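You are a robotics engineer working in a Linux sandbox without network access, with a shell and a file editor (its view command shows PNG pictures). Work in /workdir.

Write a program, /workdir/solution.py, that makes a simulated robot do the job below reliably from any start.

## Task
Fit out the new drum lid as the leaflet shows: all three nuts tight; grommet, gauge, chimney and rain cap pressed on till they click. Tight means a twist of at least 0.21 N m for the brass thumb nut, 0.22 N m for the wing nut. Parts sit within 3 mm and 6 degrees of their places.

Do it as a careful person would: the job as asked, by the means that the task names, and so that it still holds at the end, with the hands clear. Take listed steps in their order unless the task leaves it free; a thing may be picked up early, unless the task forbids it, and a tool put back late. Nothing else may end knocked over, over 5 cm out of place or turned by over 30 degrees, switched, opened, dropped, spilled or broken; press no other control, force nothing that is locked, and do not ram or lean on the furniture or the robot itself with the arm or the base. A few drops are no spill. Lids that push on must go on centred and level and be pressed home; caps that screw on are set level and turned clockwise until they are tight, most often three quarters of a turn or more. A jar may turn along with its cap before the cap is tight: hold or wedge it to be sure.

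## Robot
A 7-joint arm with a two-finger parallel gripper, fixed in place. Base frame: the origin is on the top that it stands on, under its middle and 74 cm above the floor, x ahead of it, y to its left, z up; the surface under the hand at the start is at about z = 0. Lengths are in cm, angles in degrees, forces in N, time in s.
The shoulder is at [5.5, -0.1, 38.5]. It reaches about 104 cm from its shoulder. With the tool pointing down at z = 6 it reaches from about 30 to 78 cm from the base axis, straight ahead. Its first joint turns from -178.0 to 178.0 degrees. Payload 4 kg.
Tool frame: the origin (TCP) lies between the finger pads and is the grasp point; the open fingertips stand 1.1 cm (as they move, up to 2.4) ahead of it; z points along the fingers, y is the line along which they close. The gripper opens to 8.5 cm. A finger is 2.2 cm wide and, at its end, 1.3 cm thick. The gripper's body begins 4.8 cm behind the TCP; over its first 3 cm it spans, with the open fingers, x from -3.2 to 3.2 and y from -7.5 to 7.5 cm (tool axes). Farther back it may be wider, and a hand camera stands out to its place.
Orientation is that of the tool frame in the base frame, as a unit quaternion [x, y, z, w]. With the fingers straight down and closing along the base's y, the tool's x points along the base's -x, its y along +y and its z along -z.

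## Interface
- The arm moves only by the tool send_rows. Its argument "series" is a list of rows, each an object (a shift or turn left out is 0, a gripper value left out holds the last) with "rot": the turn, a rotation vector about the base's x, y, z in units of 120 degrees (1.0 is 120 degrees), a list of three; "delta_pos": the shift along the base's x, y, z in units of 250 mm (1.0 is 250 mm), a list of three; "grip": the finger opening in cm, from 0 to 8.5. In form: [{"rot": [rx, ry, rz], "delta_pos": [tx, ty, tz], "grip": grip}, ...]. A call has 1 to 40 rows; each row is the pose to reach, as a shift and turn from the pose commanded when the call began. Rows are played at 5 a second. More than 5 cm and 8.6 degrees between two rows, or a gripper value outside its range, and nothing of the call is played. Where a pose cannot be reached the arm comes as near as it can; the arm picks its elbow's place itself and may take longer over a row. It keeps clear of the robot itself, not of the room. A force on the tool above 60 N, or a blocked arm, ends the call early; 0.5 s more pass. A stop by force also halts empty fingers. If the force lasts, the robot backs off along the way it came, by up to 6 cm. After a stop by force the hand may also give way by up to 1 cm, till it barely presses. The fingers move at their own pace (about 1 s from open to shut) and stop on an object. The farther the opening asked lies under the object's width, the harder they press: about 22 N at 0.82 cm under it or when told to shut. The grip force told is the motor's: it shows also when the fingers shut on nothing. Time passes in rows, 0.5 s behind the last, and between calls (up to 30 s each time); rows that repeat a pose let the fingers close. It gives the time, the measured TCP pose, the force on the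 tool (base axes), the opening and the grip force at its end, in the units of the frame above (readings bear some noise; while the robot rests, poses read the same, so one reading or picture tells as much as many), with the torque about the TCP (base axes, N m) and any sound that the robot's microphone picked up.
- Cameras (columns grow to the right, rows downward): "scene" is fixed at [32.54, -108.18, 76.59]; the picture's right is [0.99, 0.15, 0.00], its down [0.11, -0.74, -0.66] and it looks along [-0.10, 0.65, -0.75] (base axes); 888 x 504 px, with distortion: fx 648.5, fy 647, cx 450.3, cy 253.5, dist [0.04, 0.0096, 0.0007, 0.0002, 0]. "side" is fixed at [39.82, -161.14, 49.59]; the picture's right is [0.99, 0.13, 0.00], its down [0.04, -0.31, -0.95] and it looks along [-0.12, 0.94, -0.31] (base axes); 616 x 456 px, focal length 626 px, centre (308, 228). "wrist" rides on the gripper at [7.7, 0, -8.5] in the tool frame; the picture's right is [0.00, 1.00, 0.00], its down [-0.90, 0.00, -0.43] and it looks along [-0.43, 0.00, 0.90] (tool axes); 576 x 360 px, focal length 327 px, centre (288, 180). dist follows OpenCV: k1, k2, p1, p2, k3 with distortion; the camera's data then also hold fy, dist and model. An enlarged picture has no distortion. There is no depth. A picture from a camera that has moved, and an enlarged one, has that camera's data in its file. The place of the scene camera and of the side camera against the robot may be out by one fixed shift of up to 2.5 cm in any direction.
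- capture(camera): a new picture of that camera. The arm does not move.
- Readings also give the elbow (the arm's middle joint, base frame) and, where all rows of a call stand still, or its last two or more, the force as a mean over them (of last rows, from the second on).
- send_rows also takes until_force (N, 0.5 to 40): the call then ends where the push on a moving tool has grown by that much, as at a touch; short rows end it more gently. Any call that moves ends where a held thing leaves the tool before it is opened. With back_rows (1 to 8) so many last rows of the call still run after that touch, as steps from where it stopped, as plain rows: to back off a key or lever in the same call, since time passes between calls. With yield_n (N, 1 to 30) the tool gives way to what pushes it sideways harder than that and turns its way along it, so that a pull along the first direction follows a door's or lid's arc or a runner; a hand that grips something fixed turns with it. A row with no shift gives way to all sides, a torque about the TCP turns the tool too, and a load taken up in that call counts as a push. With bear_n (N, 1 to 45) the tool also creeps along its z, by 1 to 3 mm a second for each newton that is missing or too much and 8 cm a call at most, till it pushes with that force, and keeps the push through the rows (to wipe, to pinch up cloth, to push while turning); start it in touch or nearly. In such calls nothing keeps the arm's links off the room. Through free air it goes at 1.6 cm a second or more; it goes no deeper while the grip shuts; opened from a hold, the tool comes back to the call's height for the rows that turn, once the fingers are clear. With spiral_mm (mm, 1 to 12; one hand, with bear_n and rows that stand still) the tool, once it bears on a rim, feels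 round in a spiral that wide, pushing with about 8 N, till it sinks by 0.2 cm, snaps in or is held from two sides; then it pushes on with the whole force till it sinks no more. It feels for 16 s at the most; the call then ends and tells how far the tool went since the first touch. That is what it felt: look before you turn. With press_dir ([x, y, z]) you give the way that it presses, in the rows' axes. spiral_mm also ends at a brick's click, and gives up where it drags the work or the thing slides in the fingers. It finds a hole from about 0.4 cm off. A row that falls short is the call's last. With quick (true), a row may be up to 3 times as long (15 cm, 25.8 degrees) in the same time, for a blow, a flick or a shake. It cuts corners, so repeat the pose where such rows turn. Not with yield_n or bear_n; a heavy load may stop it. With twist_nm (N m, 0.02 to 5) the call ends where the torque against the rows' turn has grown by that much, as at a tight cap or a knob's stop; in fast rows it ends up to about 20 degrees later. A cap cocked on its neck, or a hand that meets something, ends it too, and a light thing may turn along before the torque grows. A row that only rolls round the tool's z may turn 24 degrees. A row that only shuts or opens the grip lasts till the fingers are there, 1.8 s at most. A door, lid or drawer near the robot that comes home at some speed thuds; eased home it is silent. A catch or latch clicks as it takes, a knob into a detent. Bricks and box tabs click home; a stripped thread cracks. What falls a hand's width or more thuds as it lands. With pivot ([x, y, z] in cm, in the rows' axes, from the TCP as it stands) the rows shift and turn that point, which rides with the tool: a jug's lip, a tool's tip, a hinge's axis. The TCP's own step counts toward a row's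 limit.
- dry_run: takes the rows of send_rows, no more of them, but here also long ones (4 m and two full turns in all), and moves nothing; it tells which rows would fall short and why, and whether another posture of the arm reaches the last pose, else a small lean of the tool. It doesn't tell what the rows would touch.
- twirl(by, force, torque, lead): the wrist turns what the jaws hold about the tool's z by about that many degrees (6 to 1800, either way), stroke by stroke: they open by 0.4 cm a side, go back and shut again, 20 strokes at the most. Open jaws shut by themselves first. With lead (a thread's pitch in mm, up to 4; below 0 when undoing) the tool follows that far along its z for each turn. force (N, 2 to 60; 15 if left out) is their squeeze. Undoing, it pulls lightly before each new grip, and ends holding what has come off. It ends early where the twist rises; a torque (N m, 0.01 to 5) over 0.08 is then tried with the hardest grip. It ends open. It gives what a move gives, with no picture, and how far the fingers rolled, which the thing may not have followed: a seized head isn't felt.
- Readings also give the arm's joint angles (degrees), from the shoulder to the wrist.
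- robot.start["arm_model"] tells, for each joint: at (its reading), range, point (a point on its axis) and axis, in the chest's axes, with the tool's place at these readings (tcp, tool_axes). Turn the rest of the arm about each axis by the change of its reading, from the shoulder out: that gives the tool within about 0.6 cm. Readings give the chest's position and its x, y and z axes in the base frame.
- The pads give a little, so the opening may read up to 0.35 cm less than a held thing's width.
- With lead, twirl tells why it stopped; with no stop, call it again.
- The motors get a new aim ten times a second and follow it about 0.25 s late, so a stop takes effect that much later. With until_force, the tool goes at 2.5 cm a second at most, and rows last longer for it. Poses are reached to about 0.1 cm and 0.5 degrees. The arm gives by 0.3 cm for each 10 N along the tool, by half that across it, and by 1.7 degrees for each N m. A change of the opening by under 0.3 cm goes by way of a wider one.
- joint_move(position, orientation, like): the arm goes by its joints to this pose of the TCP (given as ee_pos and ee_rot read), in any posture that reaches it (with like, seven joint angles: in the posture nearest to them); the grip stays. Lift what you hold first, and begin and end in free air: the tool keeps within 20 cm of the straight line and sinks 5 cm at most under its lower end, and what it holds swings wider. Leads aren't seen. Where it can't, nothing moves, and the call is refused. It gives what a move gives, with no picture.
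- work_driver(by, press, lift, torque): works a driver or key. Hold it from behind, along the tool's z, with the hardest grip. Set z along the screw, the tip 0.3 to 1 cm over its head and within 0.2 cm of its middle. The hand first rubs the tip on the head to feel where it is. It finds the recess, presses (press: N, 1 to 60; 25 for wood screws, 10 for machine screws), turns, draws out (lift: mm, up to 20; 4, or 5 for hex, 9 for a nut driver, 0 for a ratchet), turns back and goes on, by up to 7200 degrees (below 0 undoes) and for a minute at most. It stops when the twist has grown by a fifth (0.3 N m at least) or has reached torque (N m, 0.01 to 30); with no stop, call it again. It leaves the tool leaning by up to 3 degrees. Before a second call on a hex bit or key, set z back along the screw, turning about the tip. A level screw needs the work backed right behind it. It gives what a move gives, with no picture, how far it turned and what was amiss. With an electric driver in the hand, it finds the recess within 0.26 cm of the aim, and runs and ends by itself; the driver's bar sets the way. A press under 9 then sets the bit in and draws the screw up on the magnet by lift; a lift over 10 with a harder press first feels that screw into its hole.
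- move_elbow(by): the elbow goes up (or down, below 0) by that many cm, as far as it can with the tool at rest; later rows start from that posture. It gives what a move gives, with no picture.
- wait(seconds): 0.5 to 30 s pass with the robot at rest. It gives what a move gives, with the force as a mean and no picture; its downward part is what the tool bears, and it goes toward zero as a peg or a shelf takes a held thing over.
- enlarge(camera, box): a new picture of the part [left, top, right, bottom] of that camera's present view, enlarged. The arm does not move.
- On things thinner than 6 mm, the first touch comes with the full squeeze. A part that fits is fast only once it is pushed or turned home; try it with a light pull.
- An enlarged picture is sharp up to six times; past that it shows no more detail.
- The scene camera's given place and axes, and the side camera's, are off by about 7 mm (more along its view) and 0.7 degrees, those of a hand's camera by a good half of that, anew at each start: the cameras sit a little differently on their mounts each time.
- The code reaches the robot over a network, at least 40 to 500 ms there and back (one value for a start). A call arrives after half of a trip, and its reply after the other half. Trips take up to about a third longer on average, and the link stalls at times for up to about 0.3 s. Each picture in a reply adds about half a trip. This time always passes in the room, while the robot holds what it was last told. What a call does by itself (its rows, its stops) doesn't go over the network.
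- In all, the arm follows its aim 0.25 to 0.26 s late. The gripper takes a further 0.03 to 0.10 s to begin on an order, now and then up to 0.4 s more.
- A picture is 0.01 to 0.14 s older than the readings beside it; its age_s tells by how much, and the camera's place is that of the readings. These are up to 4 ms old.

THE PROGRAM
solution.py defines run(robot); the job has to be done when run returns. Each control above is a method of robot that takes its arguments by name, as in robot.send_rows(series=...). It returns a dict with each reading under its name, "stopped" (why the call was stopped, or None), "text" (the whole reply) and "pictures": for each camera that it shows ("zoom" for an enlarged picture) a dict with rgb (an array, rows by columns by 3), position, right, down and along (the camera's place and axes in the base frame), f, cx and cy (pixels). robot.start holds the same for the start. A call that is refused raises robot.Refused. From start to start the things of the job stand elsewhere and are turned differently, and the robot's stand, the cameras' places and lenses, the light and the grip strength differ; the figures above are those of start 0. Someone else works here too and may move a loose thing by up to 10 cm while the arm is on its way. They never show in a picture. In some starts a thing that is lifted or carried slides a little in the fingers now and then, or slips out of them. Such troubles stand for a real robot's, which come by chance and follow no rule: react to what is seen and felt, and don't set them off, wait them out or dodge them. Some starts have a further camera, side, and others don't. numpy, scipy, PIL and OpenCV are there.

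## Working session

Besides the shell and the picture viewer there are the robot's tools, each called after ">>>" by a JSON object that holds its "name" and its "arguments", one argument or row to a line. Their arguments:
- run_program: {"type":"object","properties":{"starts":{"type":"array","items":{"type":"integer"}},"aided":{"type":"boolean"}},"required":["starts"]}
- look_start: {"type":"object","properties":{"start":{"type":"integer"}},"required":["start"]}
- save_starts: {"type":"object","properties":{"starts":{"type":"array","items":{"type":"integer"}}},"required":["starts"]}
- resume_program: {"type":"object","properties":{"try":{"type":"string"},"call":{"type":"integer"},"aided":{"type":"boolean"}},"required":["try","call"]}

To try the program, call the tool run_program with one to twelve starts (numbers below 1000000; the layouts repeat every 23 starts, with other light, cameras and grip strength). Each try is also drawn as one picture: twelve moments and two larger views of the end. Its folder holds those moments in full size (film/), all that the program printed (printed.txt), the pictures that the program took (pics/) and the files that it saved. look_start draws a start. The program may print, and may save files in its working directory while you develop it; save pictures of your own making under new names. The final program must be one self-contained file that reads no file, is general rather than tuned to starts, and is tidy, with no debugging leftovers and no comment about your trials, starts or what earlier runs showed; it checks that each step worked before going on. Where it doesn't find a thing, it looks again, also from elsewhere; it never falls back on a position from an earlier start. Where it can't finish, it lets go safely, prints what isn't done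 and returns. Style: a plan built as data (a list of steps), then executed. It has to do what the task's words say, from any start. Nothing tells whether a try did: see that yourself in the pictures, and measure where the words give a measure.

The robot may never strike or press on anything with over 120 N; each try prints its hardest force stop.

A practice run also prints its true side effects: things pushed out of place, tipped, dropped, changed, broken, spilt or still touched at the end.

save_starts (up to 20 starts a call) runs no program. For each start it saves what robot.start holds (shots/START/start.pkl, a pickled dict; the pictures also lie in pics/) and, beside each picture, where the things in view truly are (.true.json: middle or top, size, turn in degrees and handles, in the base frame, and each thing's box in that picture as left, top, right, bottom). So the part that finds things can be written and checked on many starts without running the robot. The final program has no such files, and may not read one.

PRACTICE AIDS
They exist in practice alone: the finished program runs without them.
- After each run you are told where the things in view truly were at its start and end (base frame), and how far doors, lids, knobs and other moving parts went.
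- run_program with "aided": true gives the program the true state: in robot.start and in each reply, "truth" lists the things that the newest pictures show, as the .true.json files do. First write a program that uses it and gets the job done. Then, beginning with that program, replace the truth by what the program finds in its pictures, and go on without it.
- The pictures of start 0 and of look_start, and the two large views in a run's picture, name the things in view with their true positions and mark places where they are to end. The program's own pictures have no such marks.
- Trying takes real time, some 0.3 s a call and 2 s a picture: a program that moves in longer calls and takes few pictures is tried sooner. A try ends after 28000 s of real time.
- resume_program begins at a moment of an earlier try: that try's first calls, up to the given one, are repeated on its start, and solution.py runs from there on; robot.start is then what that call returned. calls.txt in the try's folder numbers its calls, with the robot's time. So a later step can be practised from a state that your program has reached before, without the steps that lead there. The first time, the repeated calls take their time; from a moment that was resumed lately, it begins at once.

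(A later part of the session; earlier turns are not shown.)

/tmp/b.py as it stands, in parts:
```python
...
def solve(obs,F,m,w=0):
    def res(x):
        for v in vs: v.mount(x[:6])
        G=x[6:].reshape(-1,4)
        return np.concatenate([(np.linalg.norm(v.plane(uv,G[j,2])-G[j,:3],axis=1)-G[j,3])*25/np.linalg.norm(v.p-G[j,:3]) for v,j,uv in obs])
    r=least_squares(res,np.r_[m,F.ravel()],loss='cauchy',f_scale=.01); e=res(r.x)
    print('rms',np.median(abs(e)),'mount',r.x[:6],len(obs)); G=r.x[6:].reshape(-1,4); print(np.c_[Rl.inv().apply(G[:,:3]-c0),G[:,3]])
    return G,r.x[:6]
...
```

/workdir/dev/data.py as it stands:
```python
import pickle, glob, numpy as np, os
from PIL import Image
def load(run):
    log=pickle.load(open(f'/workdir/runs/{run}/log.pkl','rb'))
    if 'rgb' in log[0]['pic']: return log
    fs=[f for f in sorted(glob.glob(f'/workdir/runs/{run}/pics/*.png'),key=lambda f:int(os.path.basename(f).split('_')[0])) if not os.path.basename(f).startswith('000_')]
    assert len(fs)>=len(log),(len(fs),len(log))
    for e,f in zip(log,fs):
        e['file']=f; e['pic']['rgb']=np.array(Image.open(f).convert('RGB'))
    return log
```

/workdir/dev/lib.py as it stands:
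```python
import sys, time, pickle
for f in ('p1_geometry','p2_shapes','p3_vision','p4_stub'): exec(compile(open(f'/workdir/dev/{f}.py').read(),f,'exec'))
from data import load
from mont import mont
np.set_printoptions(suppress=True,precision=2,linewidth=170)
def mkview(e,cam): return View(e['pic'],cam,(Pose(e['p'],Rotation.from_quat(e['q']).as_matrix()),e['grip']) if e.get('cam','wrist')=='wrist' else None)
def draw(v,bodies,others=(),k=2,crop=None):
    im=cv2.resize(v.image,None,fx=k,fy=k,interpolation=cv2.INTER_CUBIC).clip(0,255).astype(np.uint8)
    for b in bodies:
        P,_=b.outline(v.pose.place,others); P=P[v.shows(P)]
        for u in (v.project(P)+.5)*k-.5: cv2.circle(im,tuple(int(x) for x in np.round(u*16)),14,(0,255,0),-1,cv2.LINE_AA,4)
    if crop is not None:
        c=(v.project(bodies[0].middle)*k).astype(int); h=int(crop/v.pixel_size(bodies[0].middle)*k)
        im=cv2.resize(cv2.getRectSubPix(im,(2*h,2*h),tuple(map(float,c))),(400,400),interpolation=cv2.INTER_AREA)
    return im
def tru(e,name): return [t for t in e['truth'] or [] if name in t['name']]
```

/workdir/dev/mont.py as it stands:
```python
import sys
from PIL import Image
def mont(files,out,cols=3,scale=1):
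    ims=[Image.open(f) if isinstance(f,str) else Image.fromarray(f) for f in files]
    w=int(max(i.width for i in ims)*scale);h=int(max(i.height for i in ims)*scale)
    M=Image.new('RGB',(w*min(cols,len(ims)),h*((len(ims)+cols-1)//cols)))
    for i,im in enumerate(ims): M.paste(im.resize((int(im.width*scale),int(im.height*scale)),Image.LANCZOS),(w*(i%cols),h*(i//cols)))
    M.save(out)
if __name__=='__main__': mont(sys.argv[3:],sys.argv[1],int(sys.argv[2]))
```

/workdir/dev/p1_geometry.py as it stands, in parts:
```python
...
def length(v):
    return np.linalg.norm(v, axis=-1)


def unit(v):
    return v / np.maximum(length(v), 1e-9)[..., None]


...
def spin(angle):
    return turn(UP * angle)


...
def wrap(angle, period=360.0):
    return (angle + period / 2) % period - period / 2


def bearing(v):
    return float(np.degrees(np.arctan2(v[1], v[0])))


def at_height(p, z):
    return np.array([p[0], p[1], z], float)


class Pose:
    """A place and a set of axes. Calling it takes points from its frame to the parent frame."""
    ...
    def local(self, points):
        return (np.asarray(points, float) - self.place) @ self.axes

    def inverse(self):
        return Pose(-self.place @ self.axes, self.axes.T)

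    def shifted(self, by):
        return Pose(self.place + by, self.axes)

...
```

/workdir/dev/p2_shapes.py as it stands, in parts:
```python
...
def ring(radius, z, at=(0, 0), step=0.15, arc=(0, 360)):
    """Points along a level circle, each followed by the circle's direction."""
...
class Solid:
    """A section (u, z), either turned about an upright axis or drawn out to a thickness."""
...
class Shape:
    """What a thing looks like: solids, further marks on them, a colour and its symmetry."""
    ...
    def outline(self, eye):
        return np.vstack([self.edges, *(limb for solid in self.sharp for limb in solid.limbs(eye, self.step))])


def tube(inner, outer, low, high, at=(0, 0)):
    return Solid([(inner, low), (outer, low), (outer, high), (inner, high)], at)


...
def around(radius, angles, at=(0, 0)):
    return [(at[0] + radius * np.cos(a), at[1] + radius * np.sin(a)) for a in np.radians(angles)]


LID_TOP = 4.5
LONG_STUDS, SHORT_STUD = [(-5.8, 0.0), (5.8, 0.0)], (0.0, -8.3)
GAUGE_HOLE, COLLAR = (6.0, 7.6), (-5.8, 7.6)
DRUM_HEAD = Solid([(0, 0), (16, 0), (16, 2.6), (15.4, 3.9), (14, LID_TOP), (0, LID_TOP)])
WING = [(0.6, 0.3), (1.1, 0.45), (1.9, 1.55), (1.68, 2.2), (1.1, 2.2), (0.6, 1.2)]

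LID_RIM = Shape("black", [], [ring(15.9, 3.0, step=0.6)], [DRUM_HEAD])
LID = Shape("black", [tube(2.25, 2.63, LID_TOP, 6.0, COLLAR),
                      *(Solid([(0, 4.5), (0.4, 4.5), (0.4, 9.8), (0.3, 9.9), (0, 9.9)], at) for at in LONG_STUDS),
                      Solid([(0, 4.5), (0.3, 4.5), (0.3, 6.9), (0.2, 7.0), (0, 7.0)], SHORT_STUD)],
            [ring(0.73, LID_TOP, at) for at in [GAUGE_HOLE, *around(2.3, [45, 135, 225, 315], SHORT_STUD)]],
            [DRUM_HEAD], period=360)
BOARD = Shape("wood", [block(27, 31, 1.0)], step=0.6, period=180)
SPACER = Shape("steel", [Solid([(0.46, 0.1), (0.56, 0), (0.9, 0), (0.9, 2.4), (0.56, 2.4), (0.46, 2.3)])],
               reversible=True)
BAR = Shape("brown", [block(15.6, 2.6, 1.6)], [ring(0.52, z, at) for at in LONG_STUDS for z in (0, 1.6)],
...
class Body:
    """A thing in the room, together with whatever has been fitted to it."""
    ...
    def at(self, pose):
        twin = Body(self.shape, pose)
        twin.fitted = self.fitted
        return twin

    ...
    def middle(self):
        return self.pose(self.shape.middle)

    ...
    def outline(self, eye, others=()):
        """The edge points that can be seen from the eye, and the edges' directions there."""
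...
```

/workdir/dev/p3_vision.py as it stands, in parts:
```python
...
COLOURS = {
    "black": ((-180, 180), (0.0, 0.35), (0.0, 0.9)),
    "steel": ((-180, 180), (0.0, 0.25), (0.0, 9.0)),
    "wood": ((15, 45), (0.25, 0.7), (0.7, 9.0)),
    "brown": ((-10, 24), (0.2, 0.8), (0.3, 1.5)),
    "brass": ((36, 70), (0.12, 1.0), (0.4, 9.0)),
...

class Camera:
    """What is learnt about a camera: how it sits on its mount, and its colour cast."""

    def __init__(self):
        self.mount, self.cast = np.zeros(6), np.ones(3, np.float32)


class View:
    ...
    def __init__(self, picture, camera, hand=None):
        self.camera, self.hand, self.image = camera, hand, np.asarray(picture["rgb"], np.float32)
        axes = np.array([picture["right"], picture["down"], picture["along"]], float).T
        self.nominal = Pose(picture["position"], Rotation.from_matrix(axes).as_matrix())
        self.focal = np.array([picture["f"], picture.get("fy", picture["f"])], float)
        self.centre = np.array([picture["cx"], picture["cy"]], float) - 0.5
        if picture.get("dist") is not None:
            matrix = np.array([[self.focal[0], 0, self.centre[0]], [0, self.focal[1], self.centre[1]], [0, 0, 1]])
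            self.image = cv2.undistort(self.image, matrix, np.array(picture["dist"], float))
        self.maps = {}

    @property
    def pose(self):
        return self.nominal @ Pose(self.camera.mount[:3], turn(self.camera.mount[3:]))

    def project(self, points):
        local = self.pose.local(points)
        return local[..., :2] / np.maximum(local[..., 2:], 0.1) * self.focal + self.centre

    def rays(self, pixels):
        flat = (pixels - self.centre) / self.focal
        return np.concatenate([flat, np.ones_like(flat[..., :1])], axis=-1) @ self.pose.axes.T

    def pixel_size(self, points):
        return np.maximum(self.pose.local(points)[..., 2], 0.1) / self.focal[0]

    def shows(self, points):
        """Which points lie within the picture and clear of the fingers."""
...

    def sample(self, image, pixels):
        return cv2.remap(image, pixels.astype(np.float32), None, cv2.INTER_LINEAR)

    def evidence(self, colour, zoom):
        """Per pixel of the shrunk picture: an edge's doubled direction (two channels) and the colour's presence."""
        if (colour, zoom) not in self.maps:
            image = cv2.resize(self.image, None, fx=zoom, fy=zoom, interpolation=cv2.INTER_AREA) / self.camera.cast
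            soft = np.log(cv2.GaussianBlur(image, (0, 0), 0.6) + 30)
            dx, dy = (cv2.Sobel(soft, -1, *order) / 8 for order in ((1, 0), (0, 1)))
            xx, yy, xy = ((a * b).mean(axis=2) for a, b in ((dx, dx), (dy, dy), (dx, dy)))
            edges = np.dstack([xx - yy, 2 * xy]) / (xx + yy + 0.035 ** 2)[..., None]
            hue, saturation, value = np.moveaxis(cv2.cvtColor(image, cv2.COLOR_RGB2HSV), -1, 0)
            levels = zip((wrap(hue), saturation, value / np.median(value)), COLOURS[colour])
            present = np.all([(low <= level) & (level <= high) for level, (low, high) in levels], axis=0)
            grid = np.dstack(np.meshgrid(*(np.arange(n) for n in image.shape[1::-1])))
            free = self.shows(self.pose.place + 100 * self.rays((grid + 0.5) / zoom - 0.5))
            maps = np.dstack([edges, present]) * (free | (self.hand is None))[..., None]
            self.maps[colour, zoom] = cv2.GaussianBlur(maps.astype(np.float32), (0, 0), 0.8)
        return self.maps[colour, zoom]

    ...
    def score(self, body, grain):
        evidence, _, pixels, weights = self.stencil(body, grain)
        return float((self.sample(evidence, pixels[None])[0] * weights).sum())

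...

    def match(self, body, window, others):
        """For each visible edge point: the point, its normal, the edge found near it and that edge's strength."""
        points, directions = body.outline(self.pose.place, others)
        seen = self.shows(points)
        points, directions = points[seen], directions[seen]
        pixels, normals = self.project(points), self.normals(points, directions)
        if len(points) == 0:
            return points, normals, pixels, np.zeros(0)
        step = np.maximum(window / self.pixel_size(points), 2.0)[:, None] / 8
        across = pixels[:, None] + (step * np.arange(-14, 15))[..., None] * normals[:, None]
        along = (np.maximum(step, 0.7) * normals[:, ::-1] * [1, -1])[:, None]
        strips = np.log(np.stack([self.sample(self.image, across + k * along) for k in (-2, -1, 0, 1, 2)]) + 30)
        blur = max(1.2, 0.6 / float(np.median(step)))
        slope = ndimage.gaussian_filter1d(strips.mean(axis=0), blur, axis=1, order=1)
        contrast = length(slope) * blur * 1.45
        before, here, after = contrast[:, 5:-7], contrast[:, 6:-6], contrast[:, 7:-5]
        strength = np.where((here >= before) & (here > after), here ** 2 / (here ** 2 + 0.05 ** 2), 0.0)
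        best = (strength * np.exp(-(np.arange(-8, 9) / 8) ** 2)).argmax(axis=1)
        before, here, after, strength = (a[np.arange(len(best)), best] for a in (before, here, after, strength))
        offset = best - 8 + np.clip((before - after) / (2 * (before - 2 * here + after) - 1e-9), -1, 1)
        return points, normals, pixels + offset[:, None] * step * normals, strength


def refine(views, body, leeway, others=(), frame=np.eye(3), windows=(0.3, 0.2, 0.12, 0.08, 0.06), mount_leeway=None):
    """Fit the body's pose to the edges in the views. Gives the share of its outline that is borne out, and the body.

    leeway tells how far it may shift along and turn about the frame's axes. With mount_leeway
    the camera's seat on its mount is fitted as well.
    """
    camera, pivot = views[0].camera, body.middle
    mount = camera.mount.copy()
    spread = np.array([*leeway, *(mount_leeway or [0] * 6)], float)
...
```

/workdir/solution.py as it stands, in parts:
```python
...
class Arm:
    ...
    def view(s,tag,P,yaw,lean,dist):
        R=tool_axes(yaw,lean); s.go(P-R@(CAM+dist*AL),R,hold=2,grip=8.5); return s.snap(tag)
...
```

View /tmp/l8.png

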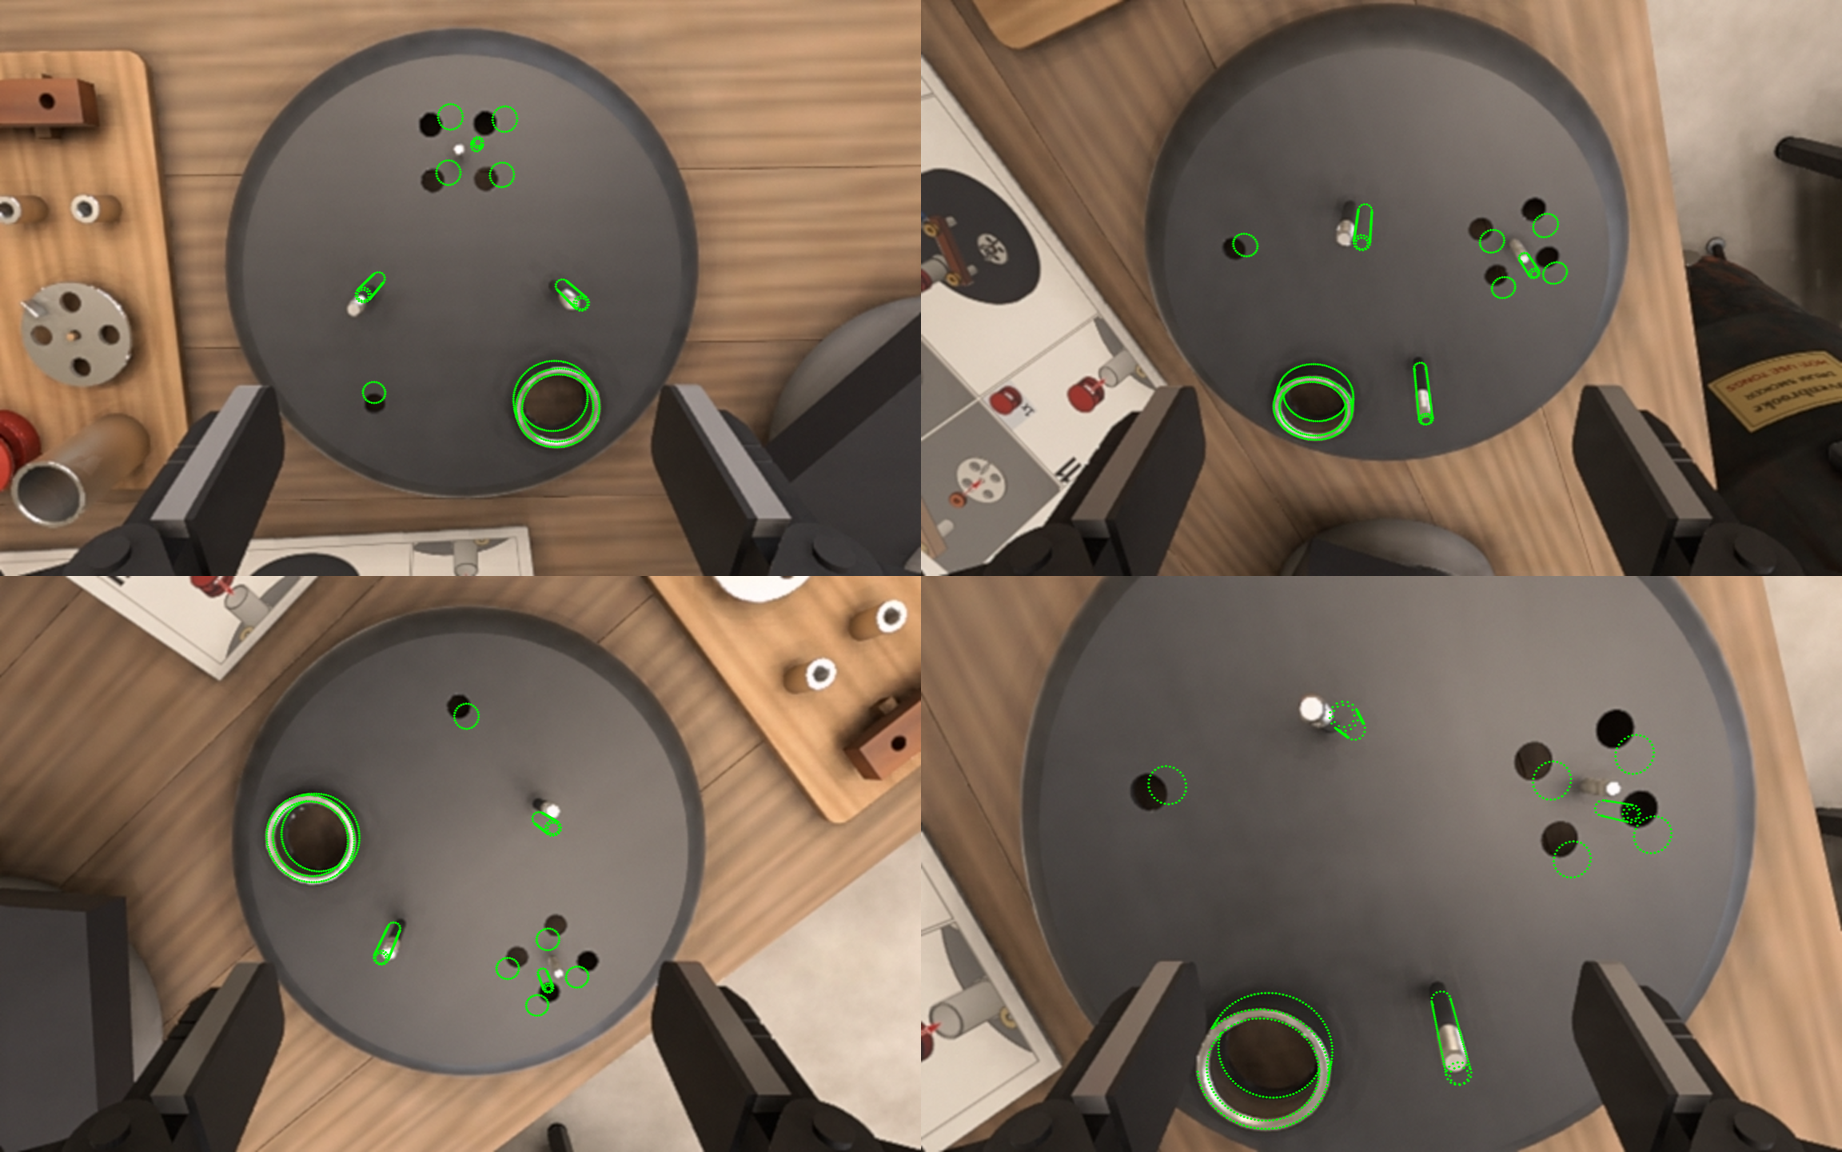

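```bash
cd /workdir/dev; python3 - <<'EOF'
s=open('p3_vision.py').read()
a=s.index('    def evidence(self'); b=s.index('    def match(self')
s=s[:a]+s[b:]
s=s.replace('''        self.maps = {}
''','''        self.brightness = float(np.median(self.image.max(axis=2)))
''')
a=s.index('    def rays(self'); b=s.index('    def pixel_size')
s=s[:a]+s[b:]
a=s.index('    def sample(self'); b=s.index('    def match(self')
s=s[:a]+'''    def coloured(self, rgb, colour):
        """Which of the picture's values have the named colour."""
        hue, saturation, value = np.moveaxis(cv2.cvtColor(rgb / self.camera.cast, cv2.COLOR_RGB2HSV), -1, 0)
        levels = zip((wrap(hue), saturation, value / self.brightness), COLOURS[colour])
        return np.all([(low <= level) & (level <= high) for level, (low, high) in levels], axis=0)

    def colouring(self, body):
        """The share of the body's area that has its colour."""
        specks = body.pose(body.shape.specks)
        seen = self.shows(specks)
        tinted = self.coloured(sample(self.image, self.project(specks)[None]), body.shape.colour)[0]
        return float((tinted & seen).sum() / max(1, seen.sum()))

'''+s[b:]
s=s.replace('self.sample(','sample(')
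s=s.replace('class Camera:','''def sample(image, pixels):
    return cv2.remap(image, pixels.astype(np.float32), None, cv2.INTER_LINEAR)


class Camera:''')
a=s.index('def refine(')
s=s[:a]+'''class Patch:
    """A square of a view, laid level: per cell an edge's doubled direction and whether a colour is present."""

    def __init__(self, view, colour, centre, half, grain):
        self.eye, self.z = view.pose.place, centre[2]
        self.grain, self.corner = max(grain, 0.8 * float(view.pixel_size(centre))), centre[:2] - half
        x, y = np.meshgrid(*(low + np.arange(0, 2 * half, self.grain) for low in self.corner))
        points = np.dstack([x, y, np.full_like(x, self.z)])
        image = sample(cv2.GaussianBlur(view.image, (0, 0), 0.5 * self.grain / view.pixel_size(centre)),
                       view.project(points))
        dx, dy = (cv2.Sobel(np.log(image + 30), -1, *order) / 8 for order in ((1, 0), (0, 1)))
        xx, yy, xy = ((a * b).mean(axis=2) for a, b in ((dx, dx), (dy, dy), (dx, dy)))
        edges = np.dstack([xx - yy, 2 * xy]) / (xx + yy + 0.035 ** 2)[..., None]
        maps = np.dstack([edges, view.coloured(image, colour)]) * view.shows(points)[..., None]
        self.maps = cv2.GaussianBlur(maps.astype(np.float32), (0, 0), 0.8)

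    def cells(self, points):
        share = (self.eye[2] - self.z) / np.maximum(self.eye[2] - points[..., 2:], 1.0)
        return (self.eye[:2] + (points - self.eye)[..., :2] * share - self.corner) / self.grain

    def stencil(self, body):
        """The cells in which the body should show, and what each of their channels counts."""
        points, directions = body.outline(self.eye)
        u, v = unit(self.cells(points + 0.01 * directions) - self.cells(points)).T
        specks = body.pose(body.shape.specks)
        weights = np.vstack([np.stack([v * v - u * u, -2 * u * v, 0 * u], axis=1) / (len(points) + 20),
                             np.tile([0, 0, 0.3 / len(specks)], (len(specks), 1))])
        return self.cells(np.vstack([points, specks])), weights

    def score(self, body):
        cells, weights = self.stencil(body)
        return float((sample(self.maps, cells[None])[0] * weights).sum())

    def slide(self, body, reach):
        """Slide the body level by up to reach cm. Gives the best score and the body there."""
        cells, weights = self.stencil(body)
        cells = np.round(cells).astype(int)
        stride = self.grain * (self.eye[2] - body.middle[2]) / (self.eye[2] - self.z)
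        margin, low, size = int(np.ceil(reach / stride)), cells.min(axis=0), np.ptp(cells, axis=0) + 1
        template = np.zeros((size[1], size[0], 3), np.float32)
        np.add.at(template, tuple((cells - low).T[::-1]), weights)
        window = cv2.warpAffine(self.maps, np.float32([[1, 0, margin - low[0]], [0, 1, margin - low[1]]]),
                                tuple(int(n) for n in size + 2 * margin), flags=cv2.INTER_NEAREST)
        _, score, _, spot = cv2.minMaxLoc(cv2.matchTemplate(window, template, cv2.TM_CCORR))
        return score, body.at(body.pose.shifted(at_height((np.array(spot) - margin) * stride, 0)))


'''+s[a:]
open('p3_vision.py','w').write(s)
s=open('p2_shapes.py').read()
a=s.index('DRUM_HEAD ='); b=s.index('BOARD =')
s=s[:a]+'''WING = [(0.6, 0.3), (1.1, 0.45), (1.9, 1.55), (1.68, 2.2), (1.1, 2.2), (0.6, 1.2)]

LID = Shape("black", [], period=360,
            marks=[ring(16, 3.5, step=1.0), ring(15, LID_TOP, step=1.0),
                   *(ring(radius, 6.0, COLLAR, step=0.3) for radius in (2.25, 2.63)),
                   *(ring(0.73, LID_TOP, at) for at in [GAUGE_HOLE, *around(2.3, [45, 135, 225, 315], SHORT_STUD)]),
                   *(ring(0.3, 9.9, at, step=0.1) for at in LONG_STUDS), ring(0.2, 7.0, SHORT_STUD, step=0.1)],
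            smooth=[Solid([(0, 0), (16, 0), (16, 3.5), (15, LID_TOP), (0, LID_TOP)]),
                    tube(2.25, 2.63, LID_TOP, 6.0, COLLAR), tube(0, 0.3, LID_TOP, 7.0, SHORT_STUD),
                    *(tube(0, 0.4, LID_TOP, 9.9, at) for at in LONG_STUDS)])
'''+s[b:]
open('p2_shapes.py','w').write(s)
EOF
cat > t1.py <<'EOF'
from lib import *
M={}
for s in range(1,9):
    L=load(f'010_start{s}'); cam=Camera(); V=[mkview(e,cam) for e in L if e['tag']=='lid']; t0=time.time()
    c0=np.array([17,-36,4.5]); P=Patch(V[1],'black',c0,26,.2)
    c=[P.slide(Body(LID,Pose(at_height(c0,0),spin(a))),8) for a in range(0,360,3)]
    c.sort(key=lambda x:-x[0]); lid=c[0][1]
    print(s,[(round(x[0],2),round(bearing(x[1].pose.axes[:,0]))) for x in c[:5]],round(time.time()-t0,1))
    q,lid=refine(V,lid,[1,1,.2,0,0,3],windows=(1.0,.7,.5,.3,.2,.12,.1),mount_leeway=[.5]*6)
    print('   q',round(q,2),lid.pose.place,round(bearing(lid.pose.axes[:,0]),1),tru(L[0],'lid')[0]['yaw'],cam.mount,round(time.time()-t0,1))
    M[s]=(cam.mount,lid.pose.place,lid.pose.axes)
    if s in(1,8): mont([draw(v,[lid]) for v in V],f'/tmp/l{s}.png',2,.8)
pickle.dump(M,open('/tmp/M.pkl','wb'))
EOF
python3 t1.py
```

```text
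1 [(0.66, -45), (0.58, -48), (0.56, -51), (0.52, -42), (0.47, -39)] 2.1
   q 0.36 [ 13.83 -33.27  -0.03] -45.7 -46.0 [ 0.49  0.06  0.12 -0.39 -0.07 -0.18] 2.8
2 [(0.64, -45), (0.55, -42), (0.52, -48), (0.49, -51), (0.47, -39)] 2.1
   q 0.33 [ 14.59 -34.85  -0.01] -44.8 -45.0 [ 0.59 -0.15 -0.46 -0.18 -0.14 -0.09] 2.7
3 [(0.62, -42), (0.61, -45), (0.54, -48), (0.5, -39), (0.47, -36)] 2.0
   q 0.44 [ 14.31 -31.78   0.05] -43.4 -44.0 [ 0.1  -0.25  0.08 -0.91  0.11 -0.08] 2.5
4 [(0.7, -39), (0.64, -42), (0.57, -45), (0.56, -36), (0.51, -33)] 2.0
   q 0.44 [ 14.79 -33.74   0.09] -39.5 -40.0 [-0.01  0.22  0.22 -0.02 -0.29  0.05] 2.5
5 [(0.7, -48), (0.64, -51), (0.6, -54), (0.55, -45), (0.53, -42)] 2.0
   q 0.44 [ 14.87 -32.59  -0.05] -48.3 -49.0 [-0.16 -0.03  0.45 -0.26  0.22 -0.26] 2.5
6 [(0.67, -45), (0.62, -48), (0.56, -51), (0.53, -42), (0.5, -39)] 1.9
   q 0.49 [ 14.37 -33.43  -0.07] -46.1 -46.0 [ 0.12 -0.17 -0.27  0.13  0.18 -0.07] 2.5
7 [(0.59, -51), (0.52, -48), (0.49, -42), (0.48, -39), (0.47, -45)] 2.2
   q 0.48 [ 15.5  -33.77   0.03] -50.6 -51.0 [ 0.16  0.01 -0.9  -0.37  0.17 -0.08] 2.7
8 [(0.66, -45), (0.64, -42), (0.58, -48), (0.53, -39), (0.5, -36)] 2.1
   q 0.36 [ 15.11 -33.25   0.11] -43.9 -44.0 [-0.03 -0.17 -0.25 -0.37 -0.39 -0.  ] 2.6
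```

```bash
cd /workdir/dev; cat > t2.py <<'EOF'
from lib import *
from scipy.optimize import least_squares
M=pickle.load(open('/tmp/M.pkl','rb'))
rings=[[0,0,3.5,16],[0,0,4.5,15],[*COLLAR,6,2.25],[*COLLAR,6,2.63],[*GAUGE_HOLE,4.5,.73],*[[*a,4.5,.73] for a in around(2.3,[45,135,225,315],SHORT_STUD)],[-5.8,0,9.9,.3],[5.8,0,9.9,.3],[*SHORT_STUD,7,.2]]
rings=np.array(rings,float); R0=rings.copy()
S=list(range(1,9)); cams={s:Camera() for s in S}; V={s:[mkview(e,cams[s]) for e in load(f'010_start{s}') if e['tag']=='lid'] for s in S}
X=np.array([[*M[s][0],*M[s][1][:2],bearing(M[s][2][:,0])] for s in S])
sh=Shape('black',[],[ring(1,0)],LID.solids)
for it,win in enumerate((.5,.3,.2,.15,.1,.1)):
    obs=[]
    for i,s in enumerate(S):
        cams[s].mount=X[i,:6]; P=Pose([*X[i,6:8],0],spin(X[i,8]))
        for v in V[s]:
            for k,r in enumerate(rings):
                sh.edges=ring(r[3],r[2],r[:2],step=.8 if r[3]>10 else .2 if r[3]>1 else .1)
                p,n,f,st=v.match(Body(sh,P),win,())
                if len(p): l=P.local(p); obs.append((i,v,k,unit(l[:,:2]-r[:2]),n,f,st))
    def res(x,detail=False):
        XX=x[:X.size].reshape(X.shape); RR=x[X.size:].reshape(rings.shape); out=[]; last=None
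        for i,v,k,u,n,f,st in obs:
            if v is not last: v.camera.mount=XX[i,:6]; cp=v.pose; P=cp.inverse()@Pose([*XX[i,6:8],0],spin(XX[i,8])); last=v
            r=RR[k]; l=P(np.c_[r[:2]+u*r[3],np.full(len(u),r[2])])
            out.append(((l[:,:2]/l[:,2:]*v.focal+v.centre-f)*n).sum(1)*st)
        if detail: return out
        pri=[(RR-R0).ravel()*.5,RR[0,:2]*100,[(RR[9,1]-RR[10,1])*100,(RR[0,3]-16)*100,(RR[9,2]-9.9)*100,(RR[10,2]-9.9)*100],(RR[4:9,2]-4.5)*30,XX[:,:6].ravel()]
        return np.concatenate(out+pri)
    x=np.r_[X.ravel(),rings.ravel()]
    for _ in range(2):
        r=res(x); J=np.stack([(res(x+1e-5*e)-r)/1e-5 for e in np.eye(len(x))],1); w=1/(1+(r/.5)**2); w[-(rings.size+11+48):]=1
        x=x-np.linalg.solve((J.T*w)@J,J.T@(w*r))
    X=x[:X.size].reshape(X.shape); rings=x[X.size:].reshape(rings.shape)
out=res(x,True)
for k,r in enumerate(rings):
    e=np.concatenate([o for o,b in zip(out,obs) if b[2]==k]); st=np.concatenate([b[6] for b in obs if b[2]==k]); print(k,np.round(r,3).tolist(),'mad px',np.median(abs(e)).round(2),'strength',st.mean().round(2))
print(X); pickle.dump({s:(X[i,:6],[*X[i,6:8],0],spin(X[i,8])) for i,s in enumerate(S)},open('/tmp/M2.pkl','wb'))
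EOF
time python3 t2.py
```

```text
0 [-0.0, -0.0, 3.394, 15.99] mad px 0.14 strength 0.27Traceback (most recent call last):
  File "/workdir/dev/t2.py", line 34, in <module>
    e=np.concatenate([o for o,b in zip(out,obs) if b[2]==k]); st=np.concatenate([b[6] for b in obs if b[2]==k]); print(k,np.round(r,3).tolist(),'mad px',np.median(abs(e)).round(2),'strength',st.mean().round(2))
ValueError: need at least one array to concatenate

real	0m46.394s
user	0m47.269s
sys	0m0.648s
```

```bash
cd /workdir/dev; sed -i 's/^sh=Shape.*/sh=Shape("black",[],[ring(1,0)],LID.solids[1:]); sh.low=LID.low; sh.high=LID.high/; s/enumerate((.5,.3,.2,.15,.1,.1))/enumerate((.5,.4,.3,.2,.15,.1))/' t2.py; time python3 t2.py; python3 -c "
from lib import *
M=pickle.load(open('/tmp/M.pkl','rb')); cam=Camera(); cam.mount=M[8][0]
V=[mkview(e,cam) for e in load('010_start8') if e['tag']=='lid']
mont([draw(V[i],[Body(LID,Pose(*M[8][1:]))],k=3) for i in (0,3)],'/tmp/a.png',1,.8)"
```

```text
0 [-0.0, 0.0, 3.138, 15.986] mad px 0.14 strength 0.3
1 [0.078, -0.086, 2.731, 15.624] mad px 0.25 strength 0.88
2 [-5.701, 7.516, 5.877, 2.209] mad px 0.18 strength 0.99
3 [-5.718, 7.536, 5.94, 2.676] mad px 0.19 strength 0.99
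4 [6.08, 7.515, 4.452, 0.674] mad px 0.23 strength 0.99
5 [1.715, -6.734, 4.466, 0.698] mad px 0.16 strength 0.99
6 [-1.52, -6.73, 4.482, 0.687] mad px 0.16 strength 0.99
7 [-1.524, -9.969, 4.478, 0.666] mad px 0.22 strength 1.0
8 [1.718, -9.972, 4.47, 0.666] mad px 0.22 strength 1.0
9 [-5.69, -0.072, 9.891, 0.318] mad px 0.28 strength 0.95
10 [5.886, -0.072, 9.895, 0.315] mad px 0.19 strength 0.98
11 [0.095, -8.354, 6.868, 0.226] mad px 0.15 strength 0.98
[[  0.47   0.13   0.24  -0.22  -0.04   0.73  13.82 -33.13 -46.59]
 [  0.53  -0.07  -0.29   0.05  -0.04   0.22  14.58 -34.72 -45.17]
 [  0.13  -0.22   0.27  -0.79   0.06   0.54  14.28 -31.66 -44.07]
 [  0.     0.26   0.46   0.17  -0.29   0.27  14.76 -33.62 -39.74]
 [ -0.11  -0.04   0.62  -0.23   0.13   0.08  14.89 -32.47 -48.65]
 [  0.14  -0.16  -0.21   0.15   0.17   0.36  14.36 -33.31 -46.58]
 [  0.15   0.04  -0.73  -0.26   0.2    0.02  15.49 -33.64 -50.77]
 [ -0.04  -0.14   0.02  -0.21  -0.35   0.41  15.1  -33.12 -44.43]]
real	0m48.438s
user	0m49.449s
sys	0m0.571s
```

View /tmp/a.png

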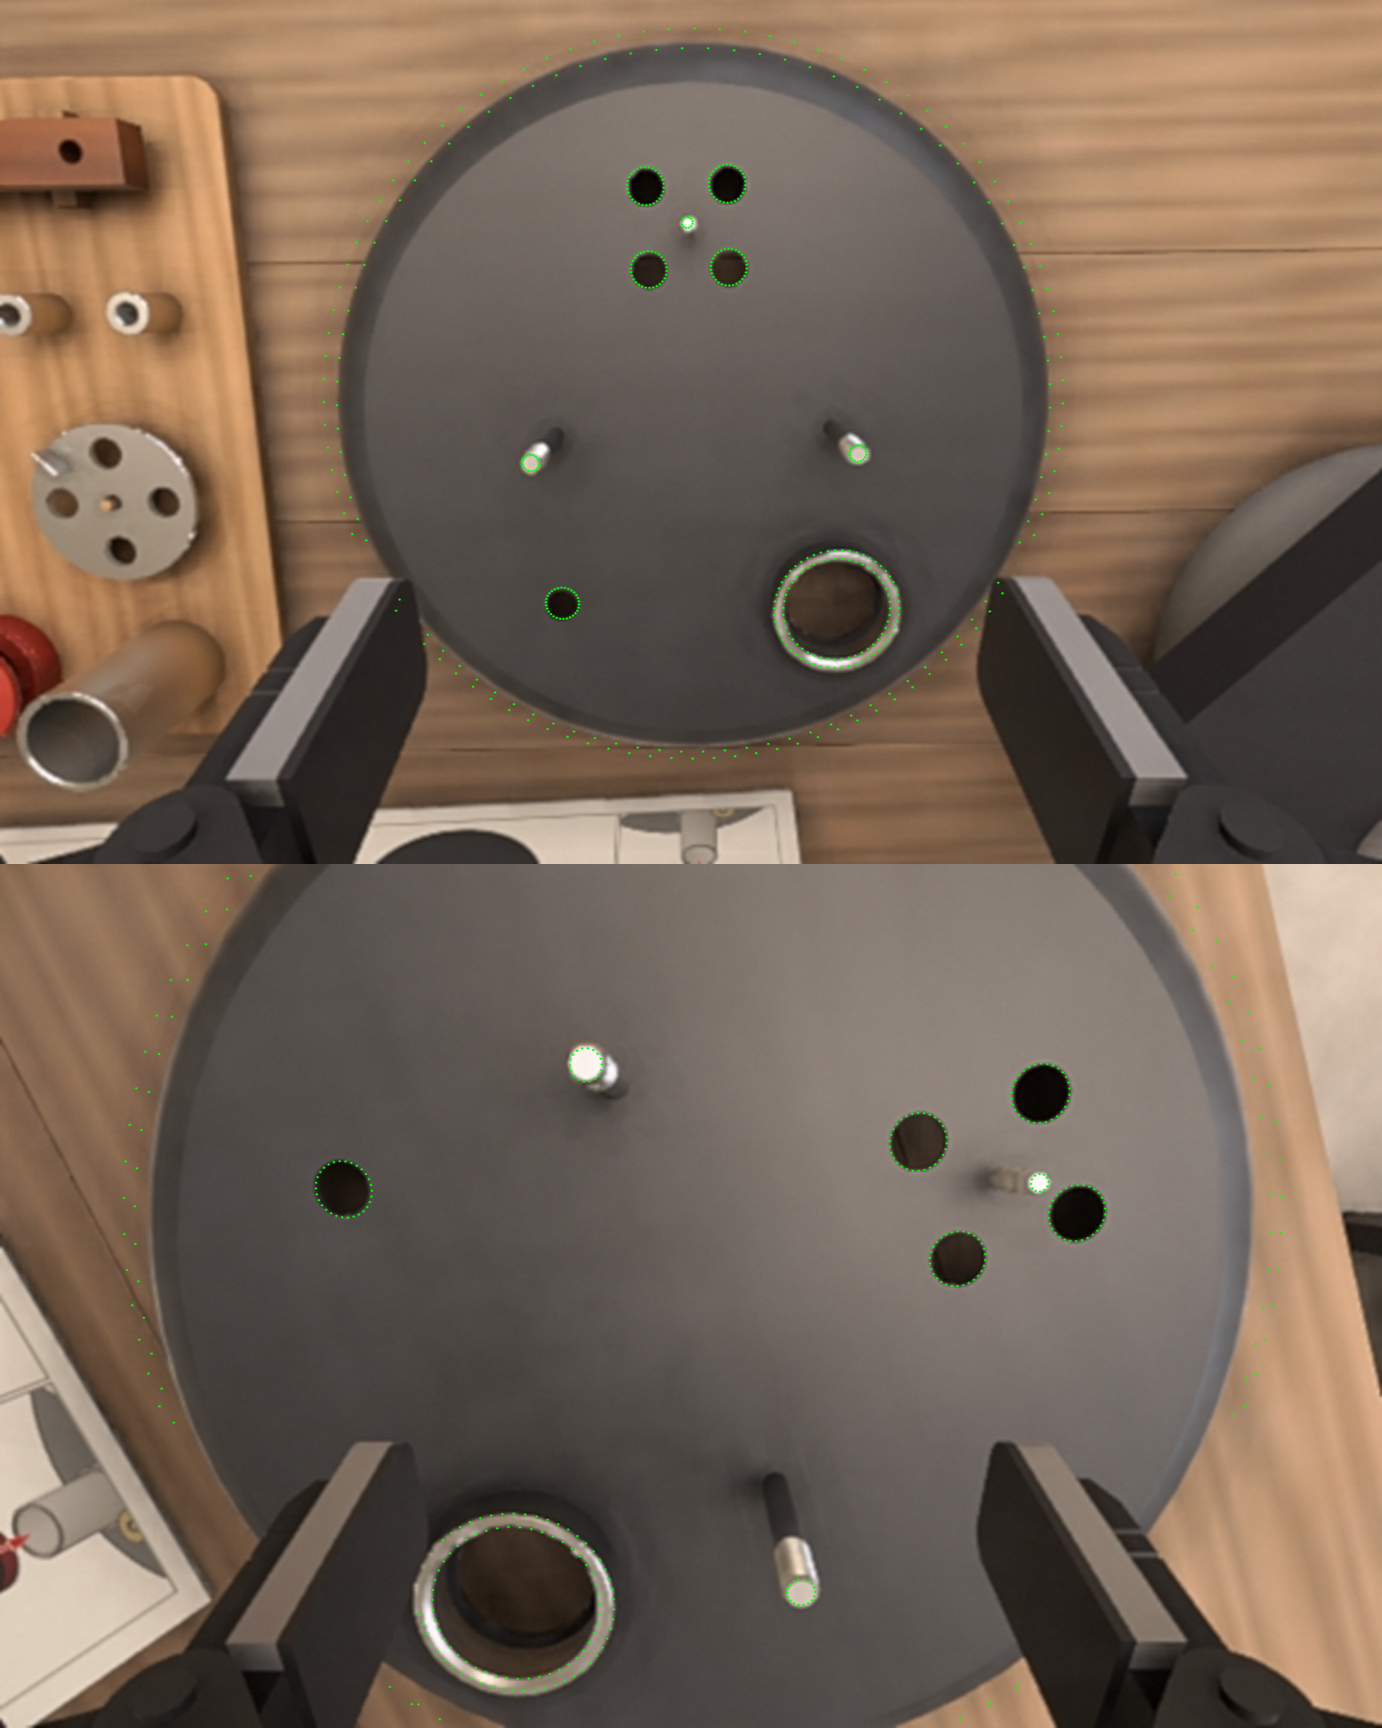

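```bash
cd /workdir/dev; python3 - <<'EOF'
s=open('p3_vision.py').read()
s=s.replace('''        strips = np.log(np.stack([sample(self.image, across + k * along) for k in (-2, -1, 0, 1, 2)]) + 30)
''','''        strip = np.mean([sample(self.image, across + k * along) for k in (-2, -1, 0, 1, 2)], axis=0)
''').replace('''        slope = ndimage.gaussian_filter1d(strips.mean(axis=0), blur, axis=1, order=1)
        contrast = length(slope) * blur * 1.45
''','''        slope = ndimage.gaussian_filter1d(strip, blur, axis=1, order=1)
        contrast = length(slope) * blur * 1.45 / (strip.mean(axis=(1, 2))[:, None] + 30)
''')
open('p3_vision.py','w').write(s)
s=open('p2_shapes.py').read()
s=s.replace('ring(16, 3.5, step=1.0), ring(15, LID_TOP, step=1.0)','ring(15.62, 2.75, step=1.5), ring(14.1, LID_TOP, step=1.5)').replace('(16, 0), (16, 3.5), (15, LID_TOP)','(16, 0), (15.62, 2.75), (14.1, LID_TOP)').replace('ring(0.2, 7.0','ring(0.22, 6.9').replace('LID_TOP, 7.0, SHORT','LID_TOP, 6.9, SHORT').replace('ring(0.73','ring(0.7')
open('p2_shapes.py','w').write(s)
s=open('t2.py').read()
s=s.replace('[0,0,3.5,16],[0,0,4.5,15]','[0,0,2.75,15.62],[0,0,4.5,14.1]').replace('RR[0,:2]*100','(RR[9,:2]+RR[10,:2])*100').replace('(RR[0,3]-16)*100','(RR[10,0]-5.8)*100')
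open('t2.py','w').write(s)
EOF
python3 t1.py | grep q; python3 t2.py
```

```text
   q 0.65 [ 13.82 -33.24  -0.22] -46.0 -46.0 [ 0.46  0.12  0.39 -0.17 -0.02  0.18] 2.8
   q 0.63 [ 14.59 -34.84  -0.16] -45.0 -45.0 [ 0.56 -0.08 -0.2   0.07 -0.09  0.01] 2.8
   q 0.69 [ 14.3  -31.77  -0.07] -43.4 -44.0 [ 0.11 -0.22  0.26 -0.77  0.11 -0.09] 2.7
   q 0.7 [ 14.79 -33.74  -0.05] -39.4 -40.0 [-0.01  0.26  0.43  0.17 -0.26 -0.1 ] 2.6
   q 0.68 [ 14.9  -32.58  -0.17] -48.5 -49.0 [-0.12 -0.04  0.72 -0.18  0.13 -0.11] 2.6
   q 0.66 [ 14.37 -33.42  -0.14] -46.1 -46.0 [ 0.12 -0.16 -0.13  0.18  0.2  -0.11] 2.8
   q 0.68 [ 15.5  -33.75  -0.05] -50.5 -51.0 [ 0.14  0.05 -0.74 -0.23  0.21 -0.19] 2.7
   q 0.66 [ 15.12 -33.23  -0.08] -44.0 -44.0 [-0.05 -0.13  0.04 -0.17 -0.34  0.03] 2.9
0 [-0.014, -0.016, 2.663, 15.641] mad px 0.23 strength 0.88
1 [0.231, -0.057, 5.553, 13.505] mad px 0.25 strength 0.56
2 [-5.777, 7.564, 5.862, 2.242] mad px 0.2 strength 0.99
3 [-5.812, 7.601, 5.923, 2.654] mad px 0.19 strength 0.99
4 [5.979, 7.58, 4.446, 0.693] mad px 0.2 strength 0.99
5 [1.618, -6.65, 4.452, 0.713] mad px 0.13 strength 0.99
6 [-1.616, -6.647, 4.467, 0.707] mad px 0.12 strength 0.99
7 [-1.62, -9.885, 4.461, 0.697] mad px 0.15 strength 1.0
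8 [1.62, -9.888, 4.451, 0.697] mad px 0.15 strength 1.0
9 [-5.772, -0.0, 9.884, 0.307] mad px 0.26 strength 0.96
10 [5.781, 0.0, 9.89, 0.305] mad px 0.22 strength 0.97Traceback (most recent call last):
  File "/workdir/dev/t2.py", line 34, in <module>
    e=np.concatenate([o for o,b in zip(out,obs) if b[2]==k]); st=np.concatenate([b[6] for b in obs if b[2]==k]); print(k,np.round(r,3).tolist(),'mad px',np.median(abs(e)).round(2),'strength',st.mean().round(2))
ValueError: need at least one array to concatenate
```

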